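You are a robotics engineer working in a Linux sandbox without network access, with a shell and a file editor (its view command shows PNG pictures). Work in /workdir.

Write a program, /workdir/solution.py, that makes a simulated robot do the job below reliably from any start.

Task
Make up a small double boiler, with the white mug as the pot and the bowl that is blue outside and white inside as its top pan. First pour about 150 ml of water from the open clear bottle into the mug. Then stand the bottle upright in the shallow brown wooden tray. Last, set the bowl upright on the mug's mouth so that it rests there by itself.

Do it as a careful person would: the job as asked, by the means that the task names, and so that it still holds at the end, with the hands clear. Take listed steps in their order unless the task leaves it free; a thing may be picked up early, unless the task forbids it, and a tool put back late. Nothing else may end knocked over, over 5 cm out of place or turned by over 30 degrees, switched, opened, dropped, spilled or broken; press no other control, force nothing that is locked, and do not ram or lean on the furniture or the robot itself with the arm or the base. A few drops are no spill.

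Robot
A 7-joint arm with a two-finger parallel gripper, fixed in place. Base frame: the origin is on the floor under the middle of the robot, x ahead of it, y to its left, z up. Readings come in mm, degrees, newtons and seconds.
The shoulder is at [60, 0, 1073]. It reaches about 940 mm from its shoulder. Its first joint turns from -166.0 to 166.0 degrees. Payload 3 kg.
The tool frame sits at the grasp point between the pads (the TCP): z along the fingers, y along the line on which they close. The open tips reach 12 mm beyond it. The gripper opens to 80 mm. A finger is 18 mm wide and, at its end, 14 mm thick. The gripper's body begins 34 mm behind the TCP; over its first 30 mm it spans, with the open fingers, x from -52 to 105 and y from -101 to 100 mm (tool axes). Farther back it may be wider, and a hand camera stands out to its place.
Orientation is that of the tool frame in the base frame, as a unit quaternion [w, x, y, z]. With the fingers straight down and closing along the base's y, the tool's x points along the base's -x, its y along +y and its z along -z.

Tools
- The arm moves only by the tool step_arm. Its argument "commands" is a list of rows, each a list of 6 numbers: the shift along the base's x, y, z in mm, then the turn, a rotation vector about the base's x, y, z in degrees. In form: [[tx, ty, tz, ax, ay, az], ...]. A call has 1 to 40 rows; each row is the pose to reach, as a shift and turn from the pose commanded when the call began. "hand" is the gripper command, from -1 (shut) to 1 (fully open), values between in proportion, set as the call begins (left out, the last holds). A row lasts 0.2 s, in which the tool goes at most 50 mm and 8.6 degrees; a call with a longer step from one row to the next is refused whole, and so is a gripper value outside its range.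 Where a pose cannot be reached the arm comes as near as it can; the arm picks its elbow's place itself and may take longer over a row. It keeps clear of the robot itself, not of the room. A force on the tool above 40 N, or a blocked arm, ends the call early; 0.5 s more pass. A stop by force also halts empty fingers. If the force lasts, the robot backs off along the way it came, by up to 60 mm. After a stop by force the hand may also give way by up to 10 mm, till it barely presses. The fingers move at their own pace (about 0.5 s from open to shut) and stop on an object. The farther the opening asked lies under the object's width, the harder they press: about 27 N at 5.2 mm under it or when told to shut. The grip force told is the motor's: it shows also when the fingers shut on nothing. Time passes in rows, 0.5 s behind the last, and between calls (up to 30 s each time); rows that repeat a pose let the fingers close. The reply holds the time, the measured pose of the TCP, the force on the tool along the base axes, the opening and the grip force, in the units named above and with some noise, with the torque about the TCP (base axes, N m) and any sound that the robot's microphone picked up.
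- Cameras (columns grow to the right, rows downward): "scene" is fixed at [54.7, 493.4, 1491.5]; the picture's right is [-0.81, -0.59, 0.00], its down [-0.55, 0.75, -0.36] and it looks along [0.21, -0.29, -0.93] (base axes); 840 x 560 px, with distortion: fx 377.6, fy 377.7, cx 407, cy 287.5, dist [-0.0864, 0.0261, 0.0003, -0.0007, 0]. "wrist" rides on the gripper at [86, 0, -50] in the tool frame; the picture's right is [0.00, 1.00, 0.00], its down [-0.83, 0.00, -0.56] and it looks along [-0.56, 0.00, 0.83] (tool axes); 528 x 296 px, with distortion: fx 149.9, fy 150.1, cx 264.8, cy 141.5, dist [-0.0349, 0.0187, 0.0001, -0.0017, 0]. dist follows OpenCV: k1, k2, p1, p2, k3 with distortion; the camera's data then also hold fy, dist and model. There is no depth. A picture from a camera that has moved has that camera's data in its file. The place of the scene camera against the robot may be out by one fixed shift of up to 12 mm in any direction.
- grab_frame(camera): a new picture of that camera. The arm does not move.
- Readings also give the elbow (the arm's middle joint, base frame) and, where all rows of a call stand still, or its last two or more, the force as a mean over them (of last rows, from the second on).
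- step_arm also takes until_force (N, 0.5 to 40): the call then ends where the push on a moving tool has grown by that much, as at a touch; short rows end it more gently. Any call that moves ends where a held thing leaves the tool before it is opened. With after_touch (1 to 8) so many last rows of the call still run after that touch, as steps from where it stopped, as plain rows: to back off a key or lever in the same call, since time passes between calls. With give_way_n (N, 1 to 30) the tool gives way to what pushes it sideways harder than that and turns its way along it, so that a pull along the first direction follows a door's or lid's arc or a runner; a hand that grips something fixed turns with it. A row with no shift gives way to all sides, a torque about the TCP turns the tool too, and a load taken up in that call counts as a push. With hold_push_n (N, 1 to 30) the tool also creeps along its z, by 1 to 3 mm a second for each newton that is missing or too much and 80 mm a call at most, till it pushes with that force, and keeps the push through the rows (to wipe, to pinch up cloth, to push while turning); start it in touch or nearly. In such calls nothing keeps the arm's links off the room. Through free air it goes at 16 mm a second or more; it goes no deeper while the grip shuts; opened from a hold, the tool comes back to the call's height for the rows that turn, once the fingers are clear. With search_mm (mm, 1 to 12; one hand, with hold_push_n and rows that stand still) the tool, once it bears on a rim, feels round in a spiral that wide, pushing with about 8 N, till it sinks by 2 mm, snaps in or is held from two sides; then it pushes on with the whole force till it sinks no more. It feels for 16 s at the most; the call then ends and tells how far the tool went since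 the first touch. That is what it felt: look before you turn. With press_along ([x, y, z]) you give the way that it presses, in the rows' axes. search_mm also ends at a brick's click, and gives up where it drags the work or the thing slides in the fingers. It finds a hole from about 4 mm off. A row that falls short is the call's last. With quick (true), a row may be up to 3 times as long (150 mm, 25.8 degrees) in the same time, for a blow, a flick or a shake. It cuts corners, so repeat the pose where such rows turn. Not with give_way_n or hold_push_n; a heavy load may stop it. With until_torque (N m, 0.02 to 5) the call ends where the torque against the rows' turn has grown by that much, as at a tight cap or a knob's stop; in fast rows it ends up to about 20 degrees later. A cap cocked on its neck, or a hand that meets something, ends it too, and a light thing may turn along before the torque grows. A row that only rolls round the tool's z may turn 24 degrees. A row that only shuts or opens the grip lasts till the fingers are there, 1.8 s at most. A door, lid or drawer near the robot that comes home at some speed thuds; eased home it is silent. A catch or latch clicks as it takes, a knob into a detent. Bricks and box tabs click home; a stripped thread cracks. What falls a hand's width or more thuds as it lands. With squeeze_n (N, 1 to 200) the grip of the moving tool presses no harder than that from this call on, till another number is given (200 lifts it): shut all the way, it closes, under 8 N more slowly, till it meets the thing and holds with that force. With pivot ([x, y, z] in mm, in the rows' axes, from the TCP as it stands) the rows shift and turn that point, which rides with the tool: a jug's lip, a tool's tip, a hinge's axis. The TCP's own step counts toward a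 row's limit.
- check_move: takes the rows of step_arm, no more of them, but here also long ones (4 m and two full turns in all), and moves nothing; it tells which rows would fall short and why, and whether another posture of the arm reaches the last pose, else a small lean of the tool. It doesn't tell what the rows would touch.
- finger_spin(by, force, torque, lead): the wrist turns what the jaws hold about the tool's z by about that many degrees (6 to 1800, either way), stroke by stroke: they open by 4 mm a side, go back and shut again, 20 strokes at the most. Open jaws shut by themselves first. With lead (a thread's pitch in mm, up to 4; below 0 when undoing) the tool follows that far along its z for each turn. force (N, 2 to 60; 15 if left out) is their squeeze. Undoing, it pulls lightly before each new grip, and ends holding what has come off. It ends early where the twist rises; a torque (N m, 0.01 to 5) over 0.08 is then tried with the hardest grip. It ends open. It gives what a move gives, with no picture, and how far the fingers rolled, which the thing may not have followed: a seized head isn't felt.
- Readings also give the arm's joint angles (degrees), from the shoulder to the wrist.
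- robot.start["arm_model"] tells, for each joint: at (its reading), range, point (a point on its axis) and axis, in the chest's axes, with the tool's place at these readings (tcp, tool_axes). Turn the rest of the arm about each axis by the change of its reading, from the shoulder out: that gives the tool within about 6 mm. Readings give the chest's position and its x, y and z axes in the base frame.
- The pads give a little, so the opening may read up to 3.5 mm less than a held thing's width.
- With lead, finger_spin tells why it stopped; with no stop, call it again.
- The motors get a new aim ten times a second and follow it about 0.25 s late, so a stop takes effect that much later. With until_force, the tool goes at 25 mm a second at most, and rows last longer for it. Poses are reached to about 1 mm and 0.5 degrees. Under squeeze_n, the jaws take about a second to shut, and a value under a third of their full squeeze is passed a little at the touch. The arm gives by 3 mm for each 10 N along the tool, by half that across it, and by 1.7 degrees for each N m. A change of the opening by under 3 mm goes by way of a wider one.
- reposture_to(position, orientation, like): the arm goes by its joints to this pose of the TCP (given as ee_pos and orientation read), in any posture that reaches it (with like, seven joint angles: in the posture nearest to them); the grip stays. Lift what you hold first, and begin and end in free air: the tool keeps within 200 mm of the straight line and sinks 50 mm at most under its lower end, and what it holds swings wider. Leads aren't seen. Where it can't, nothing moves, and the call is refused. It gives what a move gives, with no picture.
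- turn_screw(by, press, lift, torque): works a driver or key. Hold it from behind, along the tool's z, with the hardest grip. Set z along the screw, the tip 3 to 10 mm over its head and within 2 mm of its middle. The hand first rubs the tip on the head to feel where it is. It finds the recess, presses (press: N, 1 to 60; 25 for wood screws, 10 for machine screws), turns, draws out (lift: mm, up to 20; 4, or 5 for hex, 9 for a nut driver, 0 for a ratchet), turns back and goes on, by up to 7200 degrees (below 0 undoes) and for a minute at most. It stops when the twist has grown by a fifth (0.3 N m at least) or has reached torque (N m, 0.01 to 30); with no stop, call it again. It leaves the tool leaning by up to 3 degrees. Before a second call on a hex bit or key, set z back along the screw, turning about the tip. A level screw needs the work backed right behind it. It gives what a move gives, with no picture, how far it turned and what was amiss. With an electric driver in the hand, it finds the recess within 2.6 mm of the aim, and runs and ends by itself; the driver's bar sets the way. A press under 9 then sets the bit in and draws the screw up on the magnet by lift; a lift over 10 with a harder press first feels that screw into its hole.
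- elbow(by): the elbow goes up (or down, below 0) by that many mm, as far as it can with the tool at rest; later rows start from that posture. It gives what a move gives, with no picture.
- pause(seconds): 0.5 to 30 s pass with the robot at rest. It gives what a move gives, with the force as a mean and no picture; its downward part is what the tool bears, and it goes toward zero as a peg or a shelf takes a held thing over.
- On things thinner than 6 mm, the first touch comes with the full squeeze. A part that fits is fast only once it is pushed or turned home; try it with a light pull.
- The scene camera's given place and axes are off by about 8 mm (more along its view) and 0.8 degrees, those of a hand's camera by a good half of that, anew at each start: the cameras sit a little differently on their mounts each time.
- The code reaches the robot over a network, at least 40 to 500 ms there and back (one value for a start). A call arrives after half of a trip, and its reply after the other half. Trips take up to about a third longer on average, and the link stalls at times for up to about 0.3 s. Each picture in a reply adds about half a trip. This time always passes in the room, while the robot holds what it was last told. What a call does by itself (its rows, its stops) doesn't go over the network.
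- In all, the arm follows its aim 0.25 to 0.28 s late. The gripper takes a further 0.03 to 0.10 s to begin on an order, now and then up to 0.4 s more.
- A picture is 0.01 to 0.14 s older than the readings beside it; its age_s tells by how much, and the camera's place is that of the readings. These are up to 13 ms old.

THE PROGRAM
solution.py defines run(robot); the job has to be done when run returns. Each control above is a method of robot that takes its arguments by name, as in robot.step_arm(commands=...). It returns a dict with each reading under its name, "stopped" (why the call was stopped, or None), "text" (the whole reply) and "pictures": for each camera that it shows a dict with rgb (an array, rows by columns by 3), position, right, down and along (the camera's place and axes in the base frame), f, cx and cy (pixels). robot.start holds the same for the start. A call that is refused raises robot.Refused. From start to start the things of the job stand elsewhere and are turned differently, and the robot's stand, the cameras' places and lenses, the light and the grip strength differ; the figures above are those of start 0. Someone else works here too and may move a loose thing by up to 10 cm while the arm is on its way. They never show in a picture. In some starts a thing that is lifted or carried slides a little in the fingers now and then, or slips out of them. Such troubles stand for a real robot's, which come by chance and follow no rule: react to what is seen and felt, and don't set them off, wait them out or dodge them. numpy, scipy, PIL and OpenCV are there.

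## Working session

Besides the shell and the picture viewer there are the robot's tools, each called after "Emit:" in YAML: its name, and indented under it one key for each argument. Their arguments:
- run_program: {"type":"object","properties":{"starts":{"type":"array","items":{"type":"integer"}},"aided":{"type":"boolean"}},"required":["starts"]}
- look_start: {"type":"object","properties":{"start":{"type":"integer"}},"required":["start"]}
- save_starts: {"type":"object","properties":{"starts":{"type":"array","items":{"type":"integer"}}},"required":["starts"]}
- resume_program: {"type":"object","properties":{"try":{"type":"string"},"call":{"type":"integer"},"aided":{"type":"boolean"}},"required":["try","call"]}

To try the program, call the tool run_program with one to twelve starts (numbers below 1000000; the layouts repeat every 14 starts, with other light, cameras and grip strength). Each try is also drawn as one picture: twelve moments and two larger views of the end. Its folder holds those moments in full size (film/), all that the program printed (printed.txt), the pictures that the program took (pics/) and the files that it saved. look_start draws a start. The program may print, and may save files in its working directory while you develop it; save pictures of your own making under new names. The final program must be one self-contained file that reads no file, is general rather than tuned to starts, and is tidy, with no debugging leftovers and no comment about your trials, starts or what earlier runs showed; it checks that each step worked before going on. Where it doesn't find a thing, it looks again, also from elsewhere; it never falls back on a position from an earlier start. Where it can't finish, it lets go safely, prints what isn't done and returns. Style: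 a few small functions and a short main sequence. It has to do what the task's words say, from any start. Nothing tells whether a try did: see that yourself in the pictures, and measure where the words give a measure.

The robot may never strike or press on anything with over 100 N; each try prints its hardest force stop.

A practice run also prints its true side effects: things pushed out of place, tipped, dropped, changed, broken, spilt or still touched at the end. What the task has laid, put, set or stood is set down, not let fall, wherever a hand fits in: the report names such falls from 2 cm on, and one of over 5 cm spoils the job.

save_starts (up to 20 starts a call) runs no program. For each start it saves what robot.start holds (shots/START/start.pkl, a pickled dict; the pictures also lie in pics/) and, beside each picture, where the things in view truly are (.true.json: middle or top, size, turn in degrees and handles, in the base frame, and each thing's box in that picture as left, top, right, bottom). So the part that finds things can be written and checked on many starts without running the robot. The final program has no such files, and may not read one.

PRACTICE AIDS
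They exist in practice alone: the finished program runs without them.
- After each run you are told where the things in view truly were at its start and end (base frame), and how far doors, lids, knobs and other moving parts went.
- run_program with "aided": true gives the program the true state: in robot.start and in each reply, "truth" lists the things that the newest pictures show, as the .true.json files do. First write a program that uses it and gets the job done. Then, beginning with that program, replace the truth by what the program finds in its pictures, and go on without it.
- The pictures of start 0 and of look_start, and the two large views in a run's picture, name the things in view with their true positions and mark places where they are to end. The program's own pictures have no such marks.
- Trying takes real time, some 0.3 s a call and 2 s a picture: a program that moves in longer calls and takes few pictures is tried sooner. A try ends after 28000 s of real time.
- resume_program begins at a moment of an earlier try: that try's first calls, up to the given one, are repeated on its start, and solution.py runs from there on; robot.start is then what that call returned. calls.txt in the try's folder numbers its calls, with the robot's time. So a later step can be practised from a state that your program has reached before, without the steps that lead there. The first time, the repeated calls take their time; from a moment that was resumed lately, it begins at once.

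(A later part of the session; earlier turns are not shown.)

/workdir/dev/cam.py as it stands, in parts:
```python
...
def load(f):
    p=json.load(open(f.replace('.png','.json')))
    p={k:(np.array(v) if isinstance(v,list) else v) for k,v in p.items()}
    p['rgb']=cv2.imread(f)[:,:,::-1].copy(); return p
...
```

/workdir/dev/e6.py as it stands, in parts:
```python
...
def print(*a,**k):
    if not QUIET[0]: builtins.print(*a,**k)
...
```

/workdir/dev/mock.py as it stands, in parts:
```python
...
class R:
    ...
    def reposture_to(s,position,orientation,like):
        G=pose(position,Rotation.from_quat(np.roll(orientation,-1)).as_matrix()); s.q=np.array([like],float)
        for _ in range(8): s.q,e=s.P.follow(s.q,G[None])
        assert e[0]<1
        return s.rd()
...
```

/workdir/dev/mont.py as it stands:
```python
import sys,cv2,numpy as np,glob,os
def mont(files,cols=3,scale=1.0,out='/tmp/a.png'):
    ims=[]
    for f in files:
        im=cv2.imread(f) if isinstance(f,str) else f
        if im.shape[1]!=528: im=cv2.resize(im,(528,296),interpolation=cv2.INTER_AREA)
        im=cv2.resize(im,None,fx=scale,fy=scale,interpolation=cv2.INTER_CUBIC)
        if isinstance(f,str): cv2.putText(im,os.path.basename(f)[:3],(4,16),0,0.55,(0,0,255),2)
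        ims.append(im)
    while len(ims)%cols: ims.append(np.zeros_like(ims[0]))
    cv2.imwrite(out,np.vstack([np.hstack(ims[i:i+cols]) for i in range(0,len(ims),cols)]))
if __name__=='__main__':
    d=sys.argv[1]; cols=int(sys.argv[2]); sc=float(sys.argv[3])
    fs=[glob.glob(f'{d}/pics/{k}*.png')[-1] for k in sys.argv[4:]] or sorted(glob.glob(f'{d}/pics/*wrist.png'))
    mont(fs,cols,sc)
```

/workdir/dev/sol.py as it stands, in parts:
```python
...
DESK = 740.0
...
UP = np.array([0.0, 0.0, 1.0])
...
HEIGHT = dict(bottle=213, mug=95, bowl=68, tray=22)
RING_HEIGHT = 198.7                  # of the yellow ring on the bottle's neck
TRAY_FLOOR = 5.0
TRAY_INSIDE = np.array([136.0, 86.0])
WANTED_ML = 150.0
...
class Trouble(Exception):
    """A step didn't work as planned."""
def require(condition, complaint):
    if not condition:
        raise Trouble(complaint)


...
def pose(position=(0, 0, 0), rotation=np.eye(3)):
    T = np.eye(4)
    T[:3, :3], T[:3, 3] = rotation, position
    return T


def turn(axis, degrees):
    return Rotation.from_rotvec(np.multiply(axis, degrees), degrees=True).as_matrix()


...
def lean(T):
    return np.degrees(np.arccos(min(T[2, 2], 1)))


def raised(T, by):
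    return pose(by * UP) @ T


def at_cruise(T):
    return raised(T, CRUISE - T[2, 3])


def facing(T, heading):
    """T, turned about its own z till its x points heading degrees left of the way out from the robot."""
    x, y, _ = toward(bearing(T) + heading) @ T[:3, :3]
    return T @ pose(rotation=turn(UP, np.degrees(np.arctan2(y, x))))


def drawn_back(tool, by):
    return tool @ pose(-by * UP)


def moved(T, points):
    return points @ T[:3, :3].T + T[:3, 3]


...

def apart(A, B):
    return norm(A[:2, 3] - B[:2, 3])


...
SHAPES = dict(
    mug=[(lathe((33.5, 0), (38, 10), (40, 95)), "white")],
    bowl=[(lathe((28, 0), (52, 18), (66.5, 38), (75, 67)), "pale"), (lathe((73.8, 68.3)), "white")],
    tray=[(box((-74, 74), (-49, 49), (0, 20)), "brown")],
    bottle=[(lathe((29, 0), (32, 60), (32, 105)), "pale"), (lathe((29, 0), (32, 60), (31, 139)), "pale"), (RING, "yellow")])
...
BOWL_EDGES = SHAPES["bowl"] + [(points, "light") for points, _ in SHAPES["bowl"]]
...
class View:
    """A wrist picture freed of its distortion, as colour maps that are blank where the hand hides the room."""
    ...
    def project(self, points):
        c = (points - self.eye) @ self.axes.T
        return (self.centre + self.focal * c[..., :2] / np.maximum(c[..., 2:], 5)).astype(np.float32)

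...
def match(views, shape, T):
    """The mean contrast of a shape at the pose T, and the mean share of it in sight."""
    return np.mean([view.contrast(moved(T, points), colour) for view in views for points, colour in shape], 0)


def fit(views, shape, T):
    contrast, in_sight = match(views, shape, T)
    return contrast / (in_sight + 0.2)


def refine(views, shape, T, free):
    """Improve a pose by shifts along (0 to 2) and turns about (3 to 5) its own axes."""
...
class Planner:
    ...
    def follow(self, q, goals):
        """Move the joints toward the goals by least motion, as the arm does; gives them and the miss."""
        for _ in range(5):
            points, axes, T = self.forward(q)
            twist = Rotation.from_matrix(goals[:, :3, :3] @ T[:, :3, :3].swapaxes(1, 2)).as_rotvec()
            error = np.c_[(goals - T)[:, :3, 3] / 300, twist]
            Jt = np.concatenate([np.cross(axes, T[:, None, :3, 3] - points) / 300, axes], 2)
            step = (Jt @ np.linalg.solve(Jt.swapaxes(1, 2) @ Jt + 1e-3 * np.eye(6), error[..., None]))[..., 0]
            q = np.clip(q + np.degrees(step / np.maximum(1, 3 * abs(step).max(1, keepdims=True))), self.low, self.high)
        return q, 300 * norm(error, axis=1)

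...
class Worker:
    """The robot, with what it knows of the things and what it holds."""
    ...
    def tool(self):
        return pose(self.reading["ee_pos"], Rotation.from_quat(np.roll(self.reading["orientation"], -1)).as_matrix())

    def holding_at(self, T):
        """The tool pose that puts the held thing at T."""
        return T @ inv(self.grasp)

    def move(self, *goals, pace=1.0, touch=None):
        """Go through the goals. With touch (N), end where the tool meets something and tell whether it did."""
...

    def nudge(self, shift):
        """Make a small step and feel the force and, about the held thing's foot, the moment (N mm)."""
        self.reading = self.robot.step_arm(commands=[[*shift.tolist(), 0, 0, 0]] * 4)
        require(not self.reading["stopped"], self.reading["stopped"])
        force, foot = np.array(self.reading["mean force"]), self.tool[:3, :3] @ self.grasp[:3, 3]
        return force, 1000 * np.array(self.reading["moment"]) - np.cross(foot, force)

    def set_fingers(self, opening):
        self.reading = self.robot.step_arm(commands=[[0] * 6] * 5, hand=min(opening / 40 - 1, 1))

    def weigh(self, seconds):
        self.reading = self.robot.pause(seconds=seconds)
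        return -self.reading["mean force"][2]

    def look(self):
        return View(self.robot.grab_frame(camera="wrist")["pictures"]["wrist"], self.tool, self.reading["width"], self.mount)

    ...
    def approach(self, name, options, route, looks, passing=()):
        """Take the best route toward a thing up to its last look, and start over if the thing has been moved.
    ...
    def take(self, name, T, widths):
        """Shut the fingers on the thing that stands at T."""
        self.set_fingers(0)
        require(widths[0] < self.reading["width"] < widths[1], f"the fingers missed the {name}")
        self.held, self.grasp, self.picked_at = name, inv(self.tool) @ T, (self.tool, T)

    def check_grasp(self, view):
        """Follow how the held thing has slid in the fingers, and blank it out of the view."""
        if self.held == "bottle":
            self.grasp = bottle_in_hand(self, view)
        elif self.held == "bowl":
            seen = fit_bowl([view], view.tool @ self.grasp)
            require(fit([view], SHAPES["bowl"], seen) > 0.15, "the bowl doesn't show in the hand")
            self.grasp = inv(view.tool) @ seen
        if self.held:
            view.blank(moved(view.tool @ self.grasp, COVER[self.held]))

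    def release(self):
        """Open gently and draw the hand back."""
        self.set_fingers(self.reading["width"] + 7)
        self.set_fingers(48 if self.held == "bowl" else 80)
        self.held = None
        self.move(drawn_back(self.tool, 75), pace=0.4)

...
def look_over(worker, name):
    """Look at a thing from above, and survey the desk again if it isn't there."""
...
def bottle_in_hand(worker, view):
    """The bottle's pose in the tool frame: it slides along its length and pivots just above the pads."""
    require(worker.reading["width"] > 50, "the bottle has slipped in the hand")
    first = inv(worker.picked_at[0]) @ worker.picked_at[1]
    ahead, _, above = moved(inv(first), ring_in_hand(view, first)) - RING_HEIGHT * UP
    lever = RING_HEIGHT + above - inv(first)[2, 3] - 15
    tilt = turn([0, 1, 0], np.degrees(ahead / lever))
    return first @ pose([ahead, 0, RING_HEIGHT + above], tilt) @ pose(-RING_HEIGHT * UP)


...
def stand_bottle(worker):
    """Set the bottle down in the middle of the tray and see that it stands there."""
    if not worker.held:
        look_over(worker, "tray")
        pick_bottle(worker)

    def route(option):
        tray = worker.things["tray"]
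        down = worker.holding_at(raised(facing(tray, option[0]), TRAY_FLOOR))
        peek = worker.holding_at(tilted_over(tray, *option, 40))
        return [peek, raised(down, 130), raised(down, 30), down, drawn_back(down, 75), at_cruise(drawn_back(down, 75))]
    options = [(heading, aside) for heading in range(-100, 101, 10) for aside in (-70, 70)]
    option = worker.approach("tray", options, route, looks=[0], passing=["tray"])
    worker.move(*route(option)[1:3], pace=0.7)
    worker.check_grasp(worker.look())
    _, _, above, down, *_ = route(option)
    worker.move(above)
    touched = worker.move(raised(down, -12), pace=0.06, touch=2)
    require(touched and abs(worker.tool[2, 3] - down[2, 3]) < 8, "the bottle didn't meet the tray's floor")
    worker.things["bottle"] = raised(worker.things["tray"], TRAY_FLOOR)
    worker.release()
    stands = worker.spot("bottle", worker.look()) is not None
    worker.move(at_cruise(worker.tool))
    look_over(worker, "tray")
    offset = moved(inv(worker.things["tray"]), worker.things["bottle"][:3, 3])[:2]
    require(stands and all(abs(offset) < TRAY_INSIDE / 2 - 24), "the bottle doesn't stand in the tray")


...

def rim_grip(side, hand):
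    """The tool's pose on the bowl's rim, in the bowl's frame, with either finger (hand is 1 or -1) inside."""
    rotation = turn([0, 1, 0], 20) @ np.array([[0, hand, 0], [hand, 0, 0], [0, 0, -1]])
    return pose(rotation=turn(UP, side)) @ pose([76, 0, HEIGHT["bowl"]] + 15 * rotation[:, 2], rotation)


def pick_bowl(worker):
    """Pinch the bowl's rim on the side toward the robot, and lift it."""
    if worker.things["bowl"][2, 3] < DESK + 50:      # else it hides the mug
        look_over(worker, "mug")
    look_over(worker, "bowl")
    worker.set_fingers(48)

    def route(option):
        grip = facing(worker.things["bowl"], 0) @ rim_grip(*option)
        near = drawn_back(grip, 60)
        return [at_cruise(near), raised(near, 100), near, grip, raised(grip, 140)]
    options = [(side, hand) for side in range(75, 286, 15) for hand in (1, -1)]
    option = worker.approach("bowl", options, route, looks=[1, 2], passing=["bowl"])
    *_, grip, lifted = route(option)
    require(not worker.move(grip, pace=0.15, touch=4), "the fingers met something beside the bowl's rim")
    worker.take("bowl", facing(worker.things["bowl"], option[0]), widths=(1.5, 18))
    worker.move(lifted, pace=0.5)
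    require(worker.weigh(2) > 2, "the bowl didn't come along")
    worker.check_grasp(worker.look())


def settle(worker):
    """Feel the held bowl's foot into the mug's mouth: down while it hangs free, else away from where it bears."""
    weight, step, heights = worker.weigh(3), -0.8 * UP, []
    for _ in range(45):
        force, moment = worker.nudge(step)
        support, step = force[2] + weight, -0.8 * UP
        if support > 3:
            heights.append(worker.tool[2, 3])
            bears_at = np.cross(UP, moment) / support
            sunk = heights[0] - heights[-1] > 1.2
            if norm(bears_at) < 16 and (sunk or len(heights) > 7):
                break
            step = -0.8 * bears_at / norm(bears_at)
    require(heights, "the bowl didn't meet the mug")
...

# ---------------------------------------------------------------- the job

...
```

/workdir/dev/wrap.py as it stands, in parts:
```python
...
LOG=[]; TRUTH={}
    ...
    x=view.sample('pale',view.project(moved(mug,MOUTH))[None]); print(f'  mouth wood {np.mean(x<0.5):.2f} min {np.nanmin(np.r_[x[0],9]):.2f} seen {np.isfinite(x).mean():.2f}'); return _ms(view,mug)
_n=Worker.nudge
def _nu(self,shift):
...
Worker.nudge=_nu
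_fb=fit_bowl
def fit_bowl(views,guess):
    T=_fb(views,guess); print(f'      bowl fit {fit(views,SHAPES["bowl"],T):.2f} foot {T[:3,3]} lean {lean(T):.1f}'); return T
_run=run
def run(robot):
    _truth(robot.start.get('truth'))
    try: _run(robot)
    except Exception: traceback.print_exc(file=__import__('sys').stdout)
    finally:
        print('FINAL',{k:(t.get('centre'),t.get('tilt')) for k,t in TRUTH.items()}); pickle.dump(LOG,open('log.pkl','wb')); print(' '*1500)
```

View /tmp/a.png

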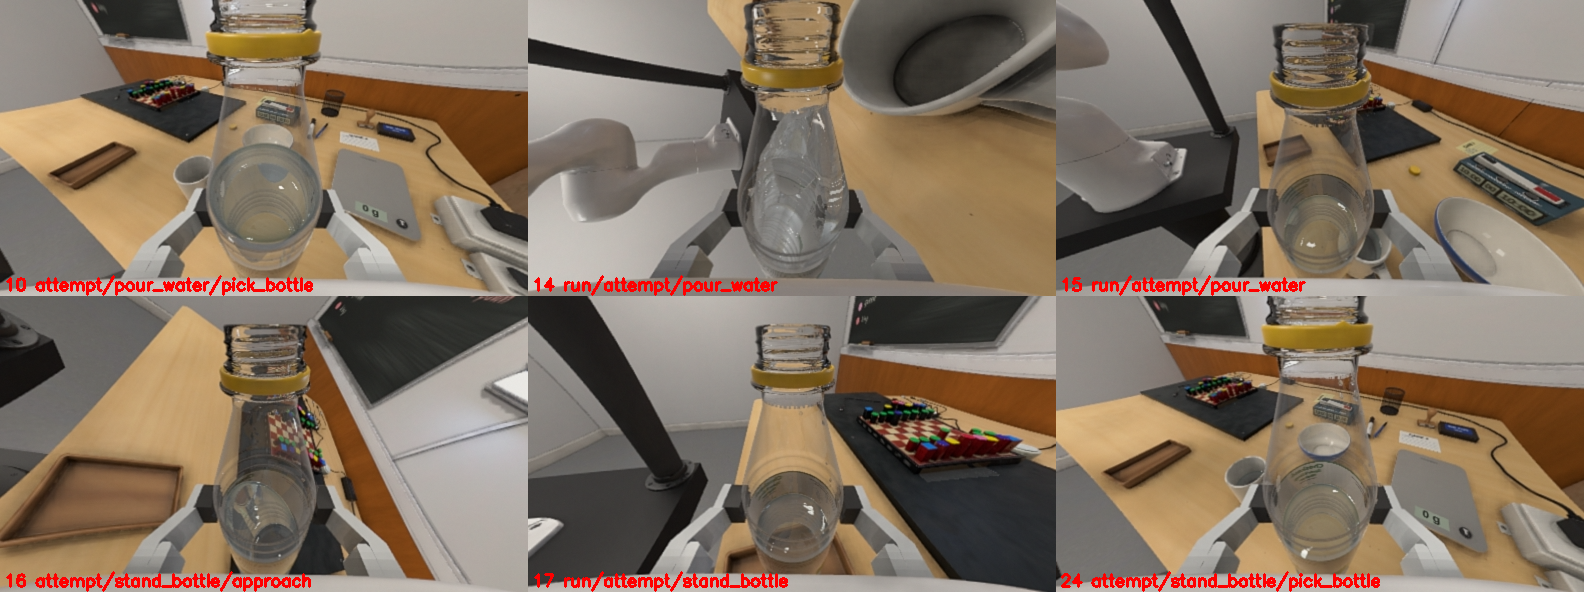

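```bash
cd /workdir/dev; python - <<'E'
import pickle,glob
from sol import *
np.set_printoptions(precision=1,suppress=True,linewidth=200)
for f in sorted(glob.glob('../runs/012*/log.pkl')+glob.glob('../runs/009*/log.pkl')):
    L=pickle.load(open(f,'rb')); out=[]; c0=None
    for i,(e,n) in enumerate(zip(L,L[1:])):
        if e['held']!='bottle': c0=None; continue
        c=moved(inv(e['tool']),np.array(e['truth']['bottle']['centre'],float)); r=moved(n['grasp'],RING_HEIGHT*UP)
        if c0 is None: c0,r0=c,r
        elif lean(e['tool']@n['grasp'])<10 or i==16: out.append(f"(slide {c[0]-c0[0]:.0f} ring {r[2]-r0[2]:.1f} ctr {c[2]-c0[2]:.1f})")
    print(f[8:-8],*out)
E
```

```text
009_start4 (slide -0 ring -0.2 ctr -0.8) (slide -1 ring -1.0 ctr 1.1)
009_start9 (slide 1 ring -0.1 ctr -0.3) (slide -5 ring -2.3 ctr 1.7)
012_start20 (slide -6 ring 1.6 ctr 0.3) (slide -7 ring -0.7 ctr 1.0) (slide -10 ring -0.9 ctr 3.8) (slide -10 ring -0.8 ctr 2.9)
012_start21 (slide -1 ring 0.8 ctr 0.1) (slide -1 ring 1.7 ctr 0.5) (slide 0 ring -1.1 ctr -0.3) (slide -6 ring 1.1 ctr 1.2)
012_start24 (slide 1 ring 0.5 ctr -0.4) (slide -9 ring 1.5 ctr 1.5) (slide -10 ring 7.0 ctr 5.0) (slide -10 ring 11.2 ctr 3.4) (slide 0 ring 0.1 ctr 0.1) (slide -1 ring 1.5 ctr -0.6)
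012_start25 (slide -1 ring 0.0 ctr -0.3) (slide -1 ring -3.4 ctr -0.3) (slide -1 ring -4.2 ctr -0.5) (slide -1 ring -3.8 ctr -0.7)
012_start26 (slide -1 ring 0.5 ctr 0.2) (slide -0 ring -1.3 ctr 0.8) (slide -1 ring -4.0 ctr 0.8) (slide -6 ring -4.7 ctr 1.1)
012_start27 (slide 0 ring 1.0 ctr -0.6) (slide -11 ring 8.3 ctr 1.4) (slide -4 ring -0.2 ctr -0.4) (slide -8 ring -0.1 ctr -0.2)
```

```bash
cd /workdir/dev; python - <<'E'
s=open('sol.py').read()
def rep(a,b):
    global s
    assert s.count(a)==1,a
    s=s.replace(a,b)
a=s.index("    def nudge(");b=s.index("    def set_fingers")
s=s[:a]+s[b:]
rep('''            seen = fit_bowl([view], view.tool @ self.grasp)
            require(fit([view], SHAPES["bowl"], seen) > 0.15, "the bowl doesn't show in the hand")
            self.grasp = inv(view.tool) @ seen
''','''            self.grasp = bowl_in_hand(self, view)
''')
rep('''self.set_fingers(48 if self.held == "bowl" else 80)''','''self.set_fingers(60 if self.held == "bowl" else 80)''')
rep('''    """The bottle's pose in the tool frame: it slides along its length and pivots just above the pads."""''',
    '''    """The bottle's pose in the tool frame: it pivots about its middle, which creeps outward as it slides down."""''')
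rep('''    lever = RING_HEIGHT + above - inv(first)[2, 3] - 15
    tilt = turn([0, 1, 0], np.degrees(ahead / lever))
''','''    tilt = turn([0, 1, 0], np.degrees((ahead + 0.2 * above) / (RING_HEIGHT - HEIGHT["bottle"] / 2)))
''')
rep("abs(worker.tool[2, 3] - down[2, 3]) < 8,","abs(worker.tool[2, 3] - down[2, 3]) < 6,")
rep('''def apart(A, B):''','''def tilted(T, height, by):
    """T, turned by a rotation vector about the point on its axis at that height."""
    pivot = moved(T, height * UP)
    return pose(pivot, turn(by, 1)) @ pose(-pivot) @ T


def apart(A, B):''')
rep('''TRAY_FLOOR = 5.0
''','''SWIVEL_HEIGHT = 22.0                 # over its foot, of the point that the bowl swivels about in the mug's mouth
TRAY_FLOOR = 5.0
''')
a=s.index("def rim_grip(");b=s.index("# ---------------------------------------------------------------- the job")
s=s[:a]+'''def rim_grip(side, hand):
    """The tool's pose on the bowl's rim, in the bowl's frame, with either finger (hand is 1 or -1) inside."""
    rotation = turn([0, 1, 0], 20) @ np.array([[0, hand, 0], [hand, 0, 0], [0, 0, -1]])
    return pose(rotation=turn(UP, side)) @ pose([68.5, 0, 47.3], rotation)


def bowl_in_hand(worker, view):
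    """The bowl's pose in the tool frame, if it still lies about as it was taken."""
    seen = fit_bowl(view, view.tool @ worker.grasp, view.tool)
    first = view.tool @ inv(worker.picked_at[0]) @ worker.picked_at[1]
    require(fit([view], BOWL_EDGES, seen) > 0.25 and lean(inv(first) @ seen) < 12, "the bowl has slipped in the hand")
    return inv(view.tool) @ seen


def pinch_rim(worker, side, hand):
    """Slide the open fingers over the bowl's rim and shut them."""
    bowl = facing(worker.things["bowl"], side)
    grip = bowl @ rim_grip(0, hand)
    worker.move(drawn_back(grip, 45), pace=0.5)
    require(not worker.move(grip, pace=0.15, touch=4), "the fingers met something beside the bowl's rim")
    worker.take("bowl", bowl, widths=(5, 18))


def pick_bowl(worker):
    """Pinch the bowl's rim on the side toward the robot, and lift it. Tells which finger is inside."""
    if worker.things["bowl"][2, 3] < DESK + 50:      # else it hides the mug
        look_over(worker, "mug")
    look_over(worker, "bowl")
    worker.set_fingers(48)

    def route(option):
        grip = facing(worker.things["bowl"], 0) @ rim_grip(*option)
        near = drawn_back(grip, 67)
        return [at_cruise(near), raised(near, 100), near, grip, raised(grip, 140)]
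    options = [(side, hand) for side in range(75, 286, 15) for hand in (1, -1)]
    side, hand = worker.approach("bowl", options, route, looks=[1, 2], passing=["bowl"])
    pinch_rim(worker, side, hand)
    worker.move(raised(worker.tool, 140), pace=0.5)
    require(worker.weigh(2) > 2, "the bowl didn't come along")
    worker.check_grasp(worker.look())
    return hand


def leave_bowl(worker):
    """Let go of the bowl on the mug and see that its foot is in the mouth. Tells how far it leans."""
    seat = worker.things["bowl"] = raised(worker.things["mug"], HEIGHT["mug"])
    worker.release()
    view = worker.look()
    bowl = fit_bowl(view, seat, raised(seat, SWIVEL_HEIGHT))
    require(fit([view], BOWL_EDGES, bowl) > 0.33, "the bowl doesn't show on the mug")
    worker.things["bowl"] = bowl
    require(apart(bowl @ pose(SWIVEL_HEIGHT * UP), seat) < 9, "the bowl's foot missed the mug's mouth")
    return lean(bowl)


def level_bowl(worker, side, hand):
    """Swivel the leaning bowl upright in the mug's mouth, a little beyond it for the give of the pinch."""
    pinch_rim(worker, side, hand)
    bowl = worker.tool @ worker.grasp
    upright = tilted(bowl, SWIVEL_HEIGHT, np.degrees(np.cross(bowl[:3, 2], UP)))
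    worker.move(worker.holding_at(tilted(upright, 64, -1.5 * upright[:3, 1])), pace=0.1)


def seat_bowl(worker):
    """Set the bowl in the mug's mouth, and right it till it rests level."""
    hand = pick_bowl(worker)

    def route(side):
        seat = worker.holding_at(raised(facing(worker.things["mug"], side), HEIGHT["mug"]))
        return [raised(seat, 60), raised(seat, 30), raised(seat, 7), seat, drawn_back(seat, 75), raised(drawn_back(seat, 75), 100)]
    side = worker.approach("mug", range(0, 360, 15), route, looks=[0, 1], passing=["mug"])
    _, _, above, seat, *_ = route(side)
    require(not worker.move(above, pace=0.1, touch=2), "the bowl met something above the mug")
    require(worker.move(raised(seat, -10), pace=0.03, touch=2), "the bowl didn't meet the mug")
    for _ in range(7):
        if leave_bowl(worker) < 4.5:
            return worker.move(at_cruise(worker.tool))
        level_bowl(worker, side, hand)
    raise Trouble("the bowl doesn't rest level on the mug")


'''+s[b:]
rep("    for _ in range(5):\n        try:","    for _ in range(8):\n        try:")
open('sol.py','w').write(s)
w=open('wrap.py').read()
a=w.index("_n=Worker.nudge");b=w.index("_run=run")
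w=w[:a]+'''_fb=fit_bowl
def fit_bowl(view,guess,pivot):
    T=_fb(view,guess,pivot); t=TRUTH.get('bowl'); print(f'      [{len(LOG)-1}] bowl fit {fit([view],BOWL_EDGES,T):.2f} foot {T[:3,3]} lean {lean(T):.1f}',*(('true',t['centre'],t['tilt']) if t else ())); return T
_mv=Worker.move
def _m(self,*g,**k):
    r=_mv(self,*g,**k)
    if r: print(f'  touch at {self.tool[2,3]-g[-1][2,3]:.1f} over goal')
    return r
Worker.move=_m
'''+w[b:]
open('wrap.py','w').write(w)
E
cat mock.py | head -70
```

```text
import pickle, json, sys, time
import sol
from sol import *
np.set_printoptions(precision=0,suppress=True,linewidth=200)
def layout(i):
    T={}
    for t in json.load(open(f'../shots/{i}/pics/000_scene.true.json'))['things']:
        T.setdefault(t['name'],t)
    f=lambda v: np.array([v[0],v[1],DESK])
    m=T['mug']; tr=T['piece tray']
    return dict(bottle=pose(f(T['water bottle']['centre'])),mug=pose(f(m['centre'])-17.8*toward(m['yaw']),turn(UP,m['yaw'])),bowl=pose(f(T['bowl']['centre'])),tray=pose(f(tr['top']),turn(UP,tr['yaw'])))
class R:
    class Refused(Exception): pass
    def __init__(s,i):
        s.start=pickle.load(open(f'../shots/{i}/start.pkl','rb')); s.P=Planner(s.start); s.q=np.array([s.start['joint angles']],float); s.width=80; s.t=0; s.minz=1e9; s.poured=0
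    def rd(s,st=None):
        T=s.P.forward(s.q)[2][0]
        return {'ee_pos':T[:3,3],'orientation':np.roll(Rotation.from_matrix(T[:3,:3]).as_quat(),1),'joint angles':s.q[0],'width':s.width,'stopped':st,'time':s.t,'mean force':[0,0,-4.15+s.poured/102]}
    def step_arm(s,commands,hand=None,until_force=None):
        T=s.P.forward(s.q)[2][0]
        if hand is not None: s.width=max((hand+1)*40,60 if s.cur=='bottle' else 10)
        prev=np.zeros(6)
        for r in commands:
            r=np.array(r,float); G=pose(T[:3,3]+r[:3],turn(r[3:],1)@T[:3,:3])
            assert norm(r[:3]-prev[:3])<50 and np.degrees((Rotation.from_rotvec(r[3:],degrees=True)*Rotation.from_rotvec(prev[3:],degrees=True).inv()).magnitude())<8.6
            prev=r
            s.q,e=s.P.follow(s.q,G[None]); s.t+=.2
            if s.w.held=='bottle':
                s.poured=max(s.poured,(lean(G@s.w.grasp)-79.8)*25)
                s.minz=min(s.minz,(moved(G,HAND_BALLS[:,:3])[:,2]-HAND_BALLS[:,3]).min()) if lean(G@s.w.grasp)>30 else s.minz
            if until_force and s.w.held:
                z=(G@s.w.grasp)[2,3]
                if z<(745 if s.w.held=='bottle' else 835): return s.rd('as much as was asked')
        return s.rd()
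    def reposture_to(s,position,orientation,like):
        G=pose(position,Rotation.from_quat(np.roll(orientation,-1)).as_matrix()); s.q=np.array([like],float)
        for _ in range(8): s.q,e=s.P.follow(s.q,G[None])
        assert e[0]<1
        return s.rd()
    def pause(s,seconds): s.t+=seconds; return s.rd()
class V:
    def __init__(s,T): s.tool=T; s.eye=moved(T,np.array([86,0,-50.]))
Worker.look=lambda s: V(s.tool)
Worker.spot=lambda s,n,v: 0
Worker.check_grasp=lambda s,v: None
sol.ring_in_hand=lambda v,g: moved(g,RING_HEIGHT*UP)
sol.fit_bowl=lambda v,g: g
sol.mouth_shows=lambda v,g: True
sol.fit=lambda *a: 1
sol.settle=lambda w: w.move(raised(w.tool,-5))
_c=Planner.costs
def c(self,*a):
    x=_c(self,*a); print(f' {x.min():.0f}/{np.isfinite(x).sum()}',end=''); return x
Planner.costs=c
_p=Worker.plan
def p(self,*a,**k):
    o=_p(self,*a,**k); print('',o,end=' |'); return o
Worker.plan=p
if __name__=='__main__':
  for i in map(int,sys.argv[1:] or range(14)):
    r=R(i); w=Worker(r); r.w=w; w.things=layout(i); t0=time.time(); print('\n',i,end=': ')
    try:
        r.cur='bottle'; pour_water(w); stand_bottle(w); r.cur='bowl'; r.poured=0; seat_bowl(w)
    except Trouble as e: print('TROUBLE',e)
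    print('   minz',round(r.minz-740),'t',round(r.t),'cpu',round(time.time()-t0,1))
```

```bash
cd /workdir/dev; sed -i 's/^sol.fit_bowl=.*/sol.fit_bowl=lambda v,g,p,n=[0]: (n.__setitem__(0,n[0]+1), tilted(g,22,[10*(n[0]%2),0,0]))[1]/; /^sol.settle/d' mock.py; OMP_NUM_THREADS=1 timeout 500 python mock.py 2>&1 | grep -v '^$' | cut -c1-170; cat sol.py wrap.py > ../solution.py
```

```text
 0:  26/9 80 | 347/10 (105, -55) |Poured 149 ml.
 1263/16 (-100, 70) | 491/9 (105, 1) | 16/15 45 |   minz 71 t 177 cpu 4.1
 1:  26/9 70 | 322/10 (120, -55) |Poured 149 ml.
 1250/24 (100, 70) | 488/15 (105, 1) | 13/22 75 |   minz 71 t 174 cpu 4.2
 2:  26/15 80 | 546/12 (90, -55) |Poured 149 ml.
 1268/5 (-100, 70) | 489/19 (255, -1) | 12/16 285 |   minz 71 t 178 cpu 4.9
 3:  26/8 80 | 485/6 (105, -55) |Poured 149 ml.
 1252/14 (70, 70) | 745/3 (150, 1) | 15/17 120 |   minz 71 t 174 cpu 4.9
 4:  29/9 60 | 339/7 (120, -55) |Poured 149 ml.
 1261/17 (60, 70) | 685/9 (135, 1) | 17/18 75 |   minz 71 t 176 cpu 4.5
 5:  229/6 80 | 462/6 (105, -55) |Poured 149 ml.
 1260/14 (40, 70) | 573/6 (225, 1) | 15/14 255 |   minz 71 t 176 cpu 4.1
 6:  28/7 60 | 321/8 (120, -55) |Poured 149 ml.
 1256/22 (80, 70) | 489/11 (120, 1) | 13/23 90 |   minz 71 t 174 cpu 4.7
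 7:  85/6 80 | 352/9 (105, -55) |Poured 149 ml.
 1626/6 (20, 70) | 517/4 (240, 1) | 18/10 240 |   minz 71 t 178 cpu 3.8
 8:  25/12 90 | 284/12 (-105, 55) |Poured 149 ml.
 1249/21 (-100, -70) | 495/12 (120, 1) | 16/18 60 |   minz 71 t 177 cpu 3.9
 9:  39/6 30 | 453/6 (105, -55) |Poured 149 ml.
 1253/18 (70, 70) | 573/6 (225, 1) | 15/14 255 |   minz 71 t 179 cpu 4.5
 10:  26/9 80 | 316/9 (120, -55) |Poured 149 ml.
 1256/20 (80, 70) | 489/12 (120, 1) | 13/23 90 |   minz 71 t 173 cpu 3.7
 11:  28/7 60 | 382/8 (120, -55) |Poured 149 ml.
 1249/18 (100, 70) | 515/9 (120, 1) | 14/20 90 |   minz 71 t 175 cpu 3.6
 12:  26/7 80 | 316/10 (105, -55) |Poured 149 ml.
 1248/23 (100, 70) | 489/12 (120, 1) | 13/23 90 |   minz 71 t 173 cpu 4.0
 13:  27/8 70 | 336/7 (120, -55) |Poured 149 ml.
 1389/6 (20, 70) | 899/4 (240, 1) | 18/13 240 |   minz 71 t 180 cpu 3.8
```

Emit:
run_program:
  starts: [14,15,16,17,19,22]
  aided: true

```text
start 14: the program ran to its end; ended at 308 s after 106 calls; force stops 0; side effects: none; picture: runs/017_start14/film.png
truly, at the start (base frame, mm): water bottle middle [611.0, 469.0, 846.0], turned -28.0 degrees; mug middle [368.0, 480.0, 787.0], turned 0.0 degrees; piece tray top [190.0, 454.0, 745.0], turned -124.0 degrees; bowl middle [420.0, 680.0, 774.0], turned 0.0 degrees
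truly, at the end (base frame, mm): water bottle middle [196.0, 451.0, 851.0], turned -176.0 degrees; bowl middle [349.0, 480.0, 867.0], turned -66.0 degrees; piece tray middle [190.0, 454.0, 751.0], turned -124.0 degrees; lid middle [230.0, 750.0, 746.0], turned 0.0 degrees
truly, parts that move: kitchen scale tare button slides from 0 (shut) to 2 (open) mm: -0 at the start, -0 to -0 on the way, -0 at the end; work light switch turns from -10 (shut) to 10 (open) degrees: 10 at the start, 10 to 10 on the way, 10 at the end; clock rocker turns from -6 (shut) to 6 (open) degrees: 6 at the start, 6 to 6 on the way, 6 at the end; clock battery lid turns from 0 (shut) to 110 (open) degrees: -0 at the start, -0 to -0 on the way, -0 at the end; clock minutes key slides from 0 (shut) to 2 (open) mm: -0 at the start, -0 to -0 on the way, -0 at the end; clock clear key slides from 0 (shut) to 2 (open) mm: -0 at the start, -0 to -0 on the way, -0 at the end; clock start key slides from 0 (shut) to 2 (open) mm: -0 at the start, -0 to -0 on the way, -0 at the end
  0.8 -0.9] true 1
  plan cost 16 of 13
  option 45 t 234.6
      [25] bowl fit 0.31 foot [349.3 479.7 895.1] lean 0.3 true [348.0, 480.0, 930.0] 0
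  [25] in hand [  1.1 -61.2  36.6] lean 0.3 width 10.2 err [ 1.4 -0.5 -0.9] true 0
  [25] mug [349.8 480.6 740. ] yaw 20 fit 0.59 err [-0.4  0.6]
      [26] bowl fit 0.31 foot [350.6 481.9 866.5] lean 0.5 true [349.0, 481.0, 901.0] 0
  [26] in hand [  0.8 -60.7  35.7] lean 0.5 width 10.2 err [ 1.6  0.6 -0.5] true 0
  [26] mug [349.3 480.6 740. ] yaw 20 fit 0.54 err [-0.9  0.6]
  touch at 9.8 over goal
      [27] bowl fit 0.40 foot [346.8 481.6 833.6] lean 9.5 true [352.0, 480.0, 867.0] 9
      [28] bowl fit 0.40 foot [348.9 478.9 833. ] lean 5.3 true [351.0, 480.0, 867.0] 5
      [29] bowl fit 0.39 foot [349.7 480.9 833.9] lean 0.8 true [349.0, 480.0, 867.0] 1
The double boiler is made up.
FINAL {'bottle': ([196.0, 451.0, 851.0], 0), 'mug': ([367.0, 479.0, 787.0], 0), 'tray': ([190.0, 454.0, 751.0], 0), 'bowl': ([349.0, 480.0, 867.0], 1)}

start 15: the program ran to its end; ended at 350 s after 118 calls; force stops 0; side effects: none; picture: runs/017_start15/film.png
truly, at the start (base frame, mm): water bottle middle [780.0, -168.0, 846.0], turned -175.0 degrees; mug middle [600.0, 79.0, 787.0], turned -45.0 degrees; piece tray top [295.0, 349.0, 745.0], turned 177.0 degrees; bowl middle [778.0, 184.0, 774.0], turned -45.0 degrees
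truly, at the end (base frame, mm): water bottle middle [294.0, 353.0, 851.0], turned -75.0 degrees; mug middle [599.0, 78.0, 787.0], turned -45.0 degrees; bowl middle [587.0, 91.0, 867.0], turned -84.0 degrees; lid middle [693.0, 368.0, 746.0], turned -45.0 degrees
truly, parts that move: kitchen scale tare button slides from 0 (shut) to 2 (open) mm: -0 at the start, -0 to -0 on the way, -0 at the end; work light switch turns from -10 (shut) to 10 (open) degrees: 10 at the start, 10 to 10 on the way, 10 at the end; top desk pedestal drawer slides from 0 (shut) to 455 (open) mm: 0 at the start, 0 to 0 on the way, 0 at the end; clock minutes key slides from 0 (shut) to 2 (open) mm: -0 at the start, -0 to -0 on the way, -0 at the end; clock start key slides from 0 (shut) to 2 (open) mm: -0 at the start, -0 to -0 on the way, -0 at the end; clock clear key slides from 0 (shut) to 2 (open) mm: -0 at the start, -0 to -0 on the way, -0 at the end; clock rocker turns from -6 (shut) to 6 (open) degrees: 6 at the start, 6 to 6 on the way, 6 at the end; clock battery lid turns from 0 (shut) to 110 (open) degrees: -0 at the start, -0 to -0 on the way, -0 at the end
31 foot [587.5  89.6 894.8] lean 0.5 true [586.0, 90.0, 929.0] 0
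  [25] in hand [ -0.2 -60.4  36.4] lean 0.5 width 11.3 err [ 1.8 -0.3 -0.2] true 0
  [25] mug [586.8  92.2 740. ] yaw -100 fit 0.64 err [-0.6  0.6]
      [26] bowl fit 0.31 foot [586.6  92.4 864. ] lean 0.3 true [585.0, 92.0, 898.0] 0
  [26] in hand [ -0.6 -59.8  35.9] lean 0.3 width 11.3 err [ 1.7  0.4 -0. ] true 0
  [26] mug [587.3  91.7 740. ] yaw 0 fit 0.59 err [-0.1  0.1]
  touch at 10.4 over goal
      [27] bowl fit 0.43 foot [585.3  92.1 833.5] lean 9.4 true [589.0, 91.0, 867.0] 9
      [28] bowl fit 0.43 foot [586.2  90.9 834. ] lean 6.2 true [588.0, 92.0, 867.0] 6
      [29] bowl fit 0.43 foot [585.9  89.7 834.2] lean 8.6 true [589.0, 92.0, 867.0] 8
      [30] bowl fit 0.42 foot [588.5  89.7 833.1] lean 0.1 true [587.0, 91.0, 867.0] 1
The double boiler is made up.
FINAL {'bottle': ([294.0, 353.0, 851.0], 0), 'mug': ([599.0, 78.0, 787.0], 0), 'tray': ([295.0, 349.0, 751.0], 0), 'bowl': ([587.0, 91.0, 867.0], 1)}

start 16: the program ran to its end; ended at 337 s after 114 calls; force stops 0; side effects: none; picture: runs/017_start16/film.png
truly, at the start (base frame, mm): water bottle middle [706.0, 94.0, 846.0], turned -95.0 degrees; mug middle [423.0, 327.0, 787.0], turned -45.0 degrees; piece tray top [317.0, 491.0, 745.0], turned -7.0 degrees; bowl middle [601.0, 432.0, 774.0], turned -45.0 degrees; piece tray middle [317.0, 491.0, 751.0], turned -7.0 degrees
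truly, at the end (base frame, mm): water bottle middle [317.0, 489.0, 851.0], turned 149.0 degrees; mug middle [421.0, 327.0, 787.0], turned -46.0 degrees; bowl middle [409.0, 340.0, 867.0], turned 0.0 degrees
truly, parts that move: kitchen scale tare button slides from 0 (shut) to 2 (open) mm: -0 at the start, -0 to -0 on the way, -0 at the end; work light switch turns from -10 (shut) to 10 (open) degrees: 10 at the start, 10 to 10 on the way, 10 at the end; clock start key slides from 0 (shut) to 2 (open) mm: -0 at the start, -0 to -0 on the way, -0 at the end; clock minutes key slides from 0 (shut) to 2 (open) mm: -0 at the start, -0 to -0 on the way, -0 at the end; clock clear key slides from 0 (shut) to 2 (open) mm: -0 at the start, -0 to -0 on the way, -0 at the end; clock rocker turns from -6 (shut) to 6 (open) degrees: 6 at the start, 6 to 6 on the way, 6 at the end; clock battery lid turns from 0 (shut) to 110 (open) degrees: -0 at the start, -0 to -0 on the way, -0 at the end
[411.8 341.7 895.5] lean 1.3 true [410.0, 341.0, 930.0] 0
  [25] in hand [-0.4 60.4 37.1] lean 1.3 width 11.5 err [ 1.1  0.5 -0.5] true 0
  [25] mug [410.3 338.  740. ] yaw -50 fit 0.53 err [-0.2 -1.6]
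      [26] bowl fit 0.40 foot [409.3 337.9 864.2] lean 0.2 true [409.0, 338.0, 899.0] 1
  [26] in hand [-0.1 60.1 37.1] lean 0.2 width 11.5 err [ 0.4 -0.1 -0.8] true 1
  [26] mug [410.2 337.6 740. ] yaw -50 fit 0.47 err [-0.2 -2. ]
  touch at 9.7 over goal
      [27] bowl fit 0.49 foot [407.4 336.6 832.8] lean 10.3 true [411.0, 341.0, 867.0] 10
      [28] bowl fit 0.49 foot [407.1 337.2 832.6] lean 10.3 true [412.0, 341.0, 867.0] 10
      [29] bowl fit 0.49 foot [407.3 336.4 832.9] lean 11.2 true [411.0, 342.0, 867.0] 11
      [30] bowl fit 0.47 foot [409.5 339.4 833.7] lean 1.2 true [409.0, 340.0, 867.0] 1
The double boiler is made up.
FINAL {'bottle': ([317.0, 489.0, 851.0], 0), 'mug': ([421.0, 327.0, 787.0], 0), 'tray': ([317.0, 491.0, 751.0], 0), 'bowl': ([409.0, 340.0, 867.0], 1)}

start 17: the program ran to its end; ended at 327 s after 116 calls; force stops 0; side effects: none; picture: runs/017_start17/film.png
truly, at the start (base frame, mm): water bottle middle [546.0, 507.0, 846.0], turned 10.0 degrees; mug middle [418.0, 580.0, 787.0], turned 0.0 degrees; piece tray top [48.0, 534.0, 745.0], turned 86.0 degrees; bowl middle [470.0, 780.0, 774.0], turned 0.0 degrees; piece tray middle [48.0, 534.0, 751.0], turned 86.0 degrees
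truly, at the end (base frame, mm): water bottle middle [46.0, 534.0, 851.0], turned 45.0 degrees; piece tray top [48.0, 534.0, 745.0], turned 86.0 degrees; bowl middle [400.0, 580.0, 867.0], turned -31.0 degrees
truly, parts that move: kitchen scale tare button slides from 0 (shut) to 2 (open) mm: -0 at the start, -0 to -0 on the way, -0 at the end; work light switch turns from -10 (shut) to 10 (open) degrees: 10 at the start, 10 to 10 on the way, 10 at the end; clock rocker turns from -6 (shut) to 6 (open) degrees: 6 at the start, 6 to 6 on the way, 6 at the end; clock battery lid turns from 0 (shut) to 110 (open) degrees: -0 at the start, -0 to -0 on the way, -0 at the end; clock start key slides from 0 (shut) to 2 (open) mm: -0 at the start, -0 to -0 on the way, -0 at the end
 [402.5 580.7 894.4] lean 0.5 true [402.0, 580.0, 929.0] 0
  [25] in hand [ -2.5 -61.7  35.3] lean 0.5 width 10.1 err [ 0.3  0.4 -0.6] true 0
  [25] mug [398.9 579.6 740. ] yaw 0 fit 0.63 err [-1.3 -0.4]
      [26] bowl fit 0.47 foot [398.4 580.6 865.4] lean 0.3 true [399.0, 580.0, 899.0] 1
  [26] in hand [ -2.7 -61.   34.1] lean 0.3 width 10.1 err [-0.7  0.7  0.4] true 1
  [26] mug [398.8 579.5 740. ] yaw -10 fit 0.58 err [-1.4 -0.5]
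  touch at 10.1 over goal
      [27] bowl fit 0.47 foot [396.5 576.7 834.9] lean 9.9 true [401.0, 582.0, 867.0] 10
      [28] bowl fit 0.48 foot [398.  577.2 834.3] lean 9.6 true [400.0, 582.0, 867.0] 10
      [29] bowl fit 0.48 foot [398.3 578.4 834.6] lean 5.8 true [400.0, 582.0, 867.0] 6
      [30] bowl fit 0.48 foot [398.  579.9 834.6] lean 0.4 true [400.0, 580.0, 867.0] 1
The double boiler is made up.
FINAL {'bottle': ([46.0, 534.0, 851.0], 0), 'mug': ([418.0, 580.0, 787.0], 0), 'tray': ([48.0, 534.0, 751.0], 0), 'bowl': ([400.0, 580.0, 867.0], 1)}

start 19: the program ran to its end; ended at 332 s after 118 calls; force stops 0; side effects: none; picture: runs/017_start19/film.png
truly, at the start (base frame, mm): water bottle middle [491.0, 603.0, 846.0], turned 32.0 degrees; mug middle [368.0, 580.0, 787.0], turned 0.0 degrees; piece tray top [144.0, 559.0, 745.0], turned -8.0 degrees; bowl middle [420.0, 780.0, 774.0], turned 0.0 degrees
truly, at the end (base frame, mm): water bottle middle [142.0, 562.0, 851.0], turned 19.0 degrees; mug middle [368.0, 580.0, 787.0], turned -1.0 degrees; piece tray top [144.0, 559.0, 745.0], turned -7.0 degrees; bowl middle [350.0, 580.0, 867.0], turned 28.0 degrees
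truly, parts that move: kitchen scale tare button slides from 0 (shut) to 2 (open) mm: -0 at the start, -0 to -0 on the way, -0 at the end; work light switch turns from -10 (shut) to 10 (open) degrees: 10 at the start, 10 to 10 on the way, 10 at the end; clock clear key slides from 0 (shut) to 2 (open) mm: -0 at the start, -0 to -0 on the way, -0 at the end; clock rocker turns from -6 (shut) to 6 (open) degrees: 6 at the start, 6 to 6 on the way, 6 at the end; clock battery lid turns from 0 (shut) to 110 (open) degrees: -0 at the start, -0 to -0 on the way, -0 at the end; clock minutes key slides from 0 (shut) to 2 (open) mm: -0 at the start, -0 to -0 on the way, -0 at the end; clock start key slides from 0 (shut) to 2 (open) mm: -0 at the start, -0 to -0 on the way, -0 at the end
 foot [349.3 581.  894.2] lean 0.5 true [350.0, 580.0, 929.0] 0
  [25] in hand [ -1.3 -62.4  35.3] lean 0.5 width 9.8 err [-0.9  0.9 -0.8] true 0
  [25] mug [351.1 580.5 740. ] yaw 0 fit 0.55 err [0.9 0.5]
      [26] bowl fit 0.38 foot [346.4 582.7 865.2] lean 1.0 true [353.0, 579.0, 901.0] 1
  [26] in hand [ -2.6 -67.1  38.3] lean 1.0 width 9.8 err [-6.   3.8 -1.8] true 1
  [26] mug [352.7 580.2 740. ] yaw 0 fit 0.52 err [2.5 0.2]
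  touch at 8.2 over goal
      [27] bowl fit 0.49 foot [360.7 577.8 834.8] lean 17.1 true [351.0, 580.0, 868.0] 17
      [28] bowl fit 0.48 foot [356.4 579.2 832.8] lean 13.1 true [349.0, 581.0, 867.0] 13
      [29] bowl fit 0.47 foot [352.9 578.2 832.9] lean 8.8 true [348.0, 581.0, 867.0] 9
      [30] bowl fit 0.47 foot [350.4 579.9 833.6] lean 1.3 true [350.0, 580.0, 867.0] 1
The double boiler is made up.
FINAL {'bottle': ([142.0, 562.0, 851.0], 0), 'mug': ([368.0, 580.0, 787.0], 0), 'tray': ([144.0, 559.0, 751.0], 0), 'bowl': ([350.0, 580.0, 867.0], 1)}

start 22: the program ran to its end; ended at 301 s after 104 calls; force stops 0; side effects: none; picture: runs/017_start22/film.png
truly, at the start (base frame, mm): water bottle middle [300.0, 404.0, 846.0], turned -163.0 degrees; mug middle [318.0, 530.0, 787.0], turned 0.0 degrees; piece tray top [159.0, 454.0, 745.0], turned -100.0 degrees; bowl middle [370.0, 730.0, 774.0], turned 0.0 degrees; piece tray middle [159.0, 454.0, 751.0], turned -100.0 degrees
truly, at the end (base frame, mm): water bottle middle [156.0, 452.0, 851.0], turned 25.0 degrees; mug middle [318.0, 530.0, 787.0], turned 0.0 degrees; bowl middle [300.0, 531.0, 867.0], turned -1.0 degrees; piece tray middle [159.0, 454.0, 751.0], turned -100.0 degrees
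truly, parts that move: clock rocker turns from -6 (shut) to 6 (open) degrees: 6 at the start, 6 to 6 on the way, 6 at the end; clock battery lid turns from 0 (shut) to 110 (open) degrees: -0 at the start, -0 to -0 on the way, -0 at the end; clock clear key slides from 0 (shut) to 2 (open) mm: -0 at the start, -0 to -0 on the way, -0 at the end; clock minutes key slides from 0 (shut) to 2 (open) mm: -0 at the start, -0 to -0 on the way, -0 at the end; clock start key slides from 0 (shut) to 2 (open) mm: -0 at the start, -0 to -0 on the way, -0 at the end
371.0, 732.0, 913.0] 1
  [24] in hand [  0.4 -60.8  36.9] lean 0.4 width 10.6 err [-2.2 -0.6 -0.6] true 1
  plan cost 17 of 10
  option 240 t 250.0
      [25] bowl fit 0.44 foot [301.5 526.  894.1] lean 0.6 true [302.0, 527.0, 929.0] 1
  [25] in hand [  0.9 -59.7  36.8] lean 0.6 width 10.6 err [-0.8 -0.8 -0.9] true 1
  [25] mug [300.8 529.3 740. ] yaw 0 fit 0.52 err [ 0.6 -0.7]
      [26] bowl fit 0.44 foot [298.7 531.3 865.7] lean 0.6 true [302.0, 530.0, 901.0] 1
  [26] in hand [  0.9 -61.7  38.3] lean 0.6 width 10.6 err [-2.9  1.3 -1.3] true 1
  [26] mug [301.6 529.1 740. ] yaw 0 fit 0.47 err [ 1.4 -0.9]
  touch at 8.6 over goal
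      [27] bowl fit 0.51 foot [303.6 527.6 834.1] lean 11.0 true [298.0, 531.0, 867.0] 11
      [28] bowl fit 0.50 foot [300.5 529.1 834.5] lean 0.8 true [300.0, 531.0, 867.0] 1
The double boiler is made up.
FINAL {'bottle': ([156.0, 452.0, 851.0], 0), 'mug': ([318.0, 530.0, 787.0], 0), 'tray': ([159.0, 454.0, 751.0], 0), 'bowl': ([300.0, 531.0, 867.0], 1)}
```

```bash
cd /workdir/dev
for s in 14 15 16 17 19 22; do echo "== $s: $(grep -E "Poured|pour_water:|stand_bottle:|seat_bowl:|survey:|Stopped|None|touch at" ../runs/017_start$s/printed.txt | tr '\n' ';' | cut -c1-200)"; grep -B1 "touch at" ../runs/017_start$s/printed.txt | head -1; done
cat > vb.py <<'E'
import pickle,sys
from sol import *
from mont import mont
ims=[]
for a in sys.argv[1:]:
    r,i=a.split(':'); e=pickle.load(open(f'../runs/{r}/log.pkl','rb'))[int(i)]
    v=View(e['pic'],e['tool'],e['width'],e['mount']); g=v.tool@e['grasp']; T=fit_bowl(v,g,v.tool); Lc=refine([v],BOWL_EDGES,g,[0,1,2,3,4])
    print(a,[(round(match([v],BOWL_EDGES,X)[0],3),(moved(X,34*UP)-e['truth']['bowl']['centre']).round(1)) for X in (g,Lc,T)])
    im=cv2.resize(v.rgb[:,:,::-1],None,fx=2,fy=2)
    for TT,c in ((g,(0,255,0)),(T,(0,0,255))):
        for p,_ in SHAPES['bowl']: cv2.polylines(im,[cv2.convexHull(2*v.project(moved(TT,p))+.5).round().astype(np.int32)],True,c,1)
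    ims.append(im[60:560,:760])
mont(ims,2)
E
python vb.py 017_start19:25 017_start19:26 017_start22:25 017_start22:26
```

```text
== 14: Poured 154 ml.;  touch at 12.8 over goal;  touch at 9.8 over goal;
  [17] in hand [-9.6  0.5  3.9] lean 0.3 width 61.1 err [-0.5  0.5  0.1] true 1
== 15: Poured 146 ml.;  touch at 10.8 over goal;  touch at 10.4 over goal;
  [17] in hand [-7.  -0.   7.3] lean 0.4 width 60.4 err [ 0.7 -0.9 -1.5] true 1
== 16: Poured 151 ml.;  touch at 12.7 over goal;  touch at 9.7 over goal;
  [17] in hand [-3.2  0.2  5.2] lean 0.6 width 60.4 err [ 1.  -0.5  0. ] true 0
== 17: Poured 151 ml.;  touch at 12.1 over goal;  touch at 10.1 over goal;
  [17] in hand [-5.7 -0.5  7. ] lean 0.7 width 60.1 err [-1.1 -0.2  0.5] true 1
== 19: Poured 154 ml.;  touch at 11.9 over goal;  touch at 8.2 over goal;
  [17] in hand [-9.5 -0.5  4.4] lean 0.1 width 58.3 err [-0.3 -0.8  0.3] true 0
== 22: Poured 149 ml.;  touch at 11.8 over goal;  touch at 8.6 over goal;
  [17] in hand [-4.9  0.   6.6] lean 0.5 width 59.7 err [ 1.5 -0.7  0. ] true 1
017_start19:25 [(np.float64(0.322), array([-0.7,  0.5, -0.7])), (np.float64(0.332), array([-0.9,  0.9, -0.8])), (np.float64(0.332), array([-0.9,  0.9, -0.8]))]
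017_start19:26 [(np.float64(0.326), array([-1.1,  1.1, -0.6])), (np.float64(0.334), array([-1.3,  0.8, -0.6])), (np.float64(0.338), array([-6. ,  3.8, -1.8]))]
017_start22:25 [(np.float64(0.39), array([-1.8, -0.3, -0.6])), (np.float64(0.41), array([-0.8, -0.8, -0.9])), (np.float64(0.41), array([-0.8, -0.8, -0.9]))]
017_start22:26 [(np.float64(0.385), array([-1.5, -0.5, -0.5])), (np.float64(0.412), array([-1.3,  0. , -0.7])), (np.float64(0.412), array([-2.9,  1.3, -1.3]))]
```

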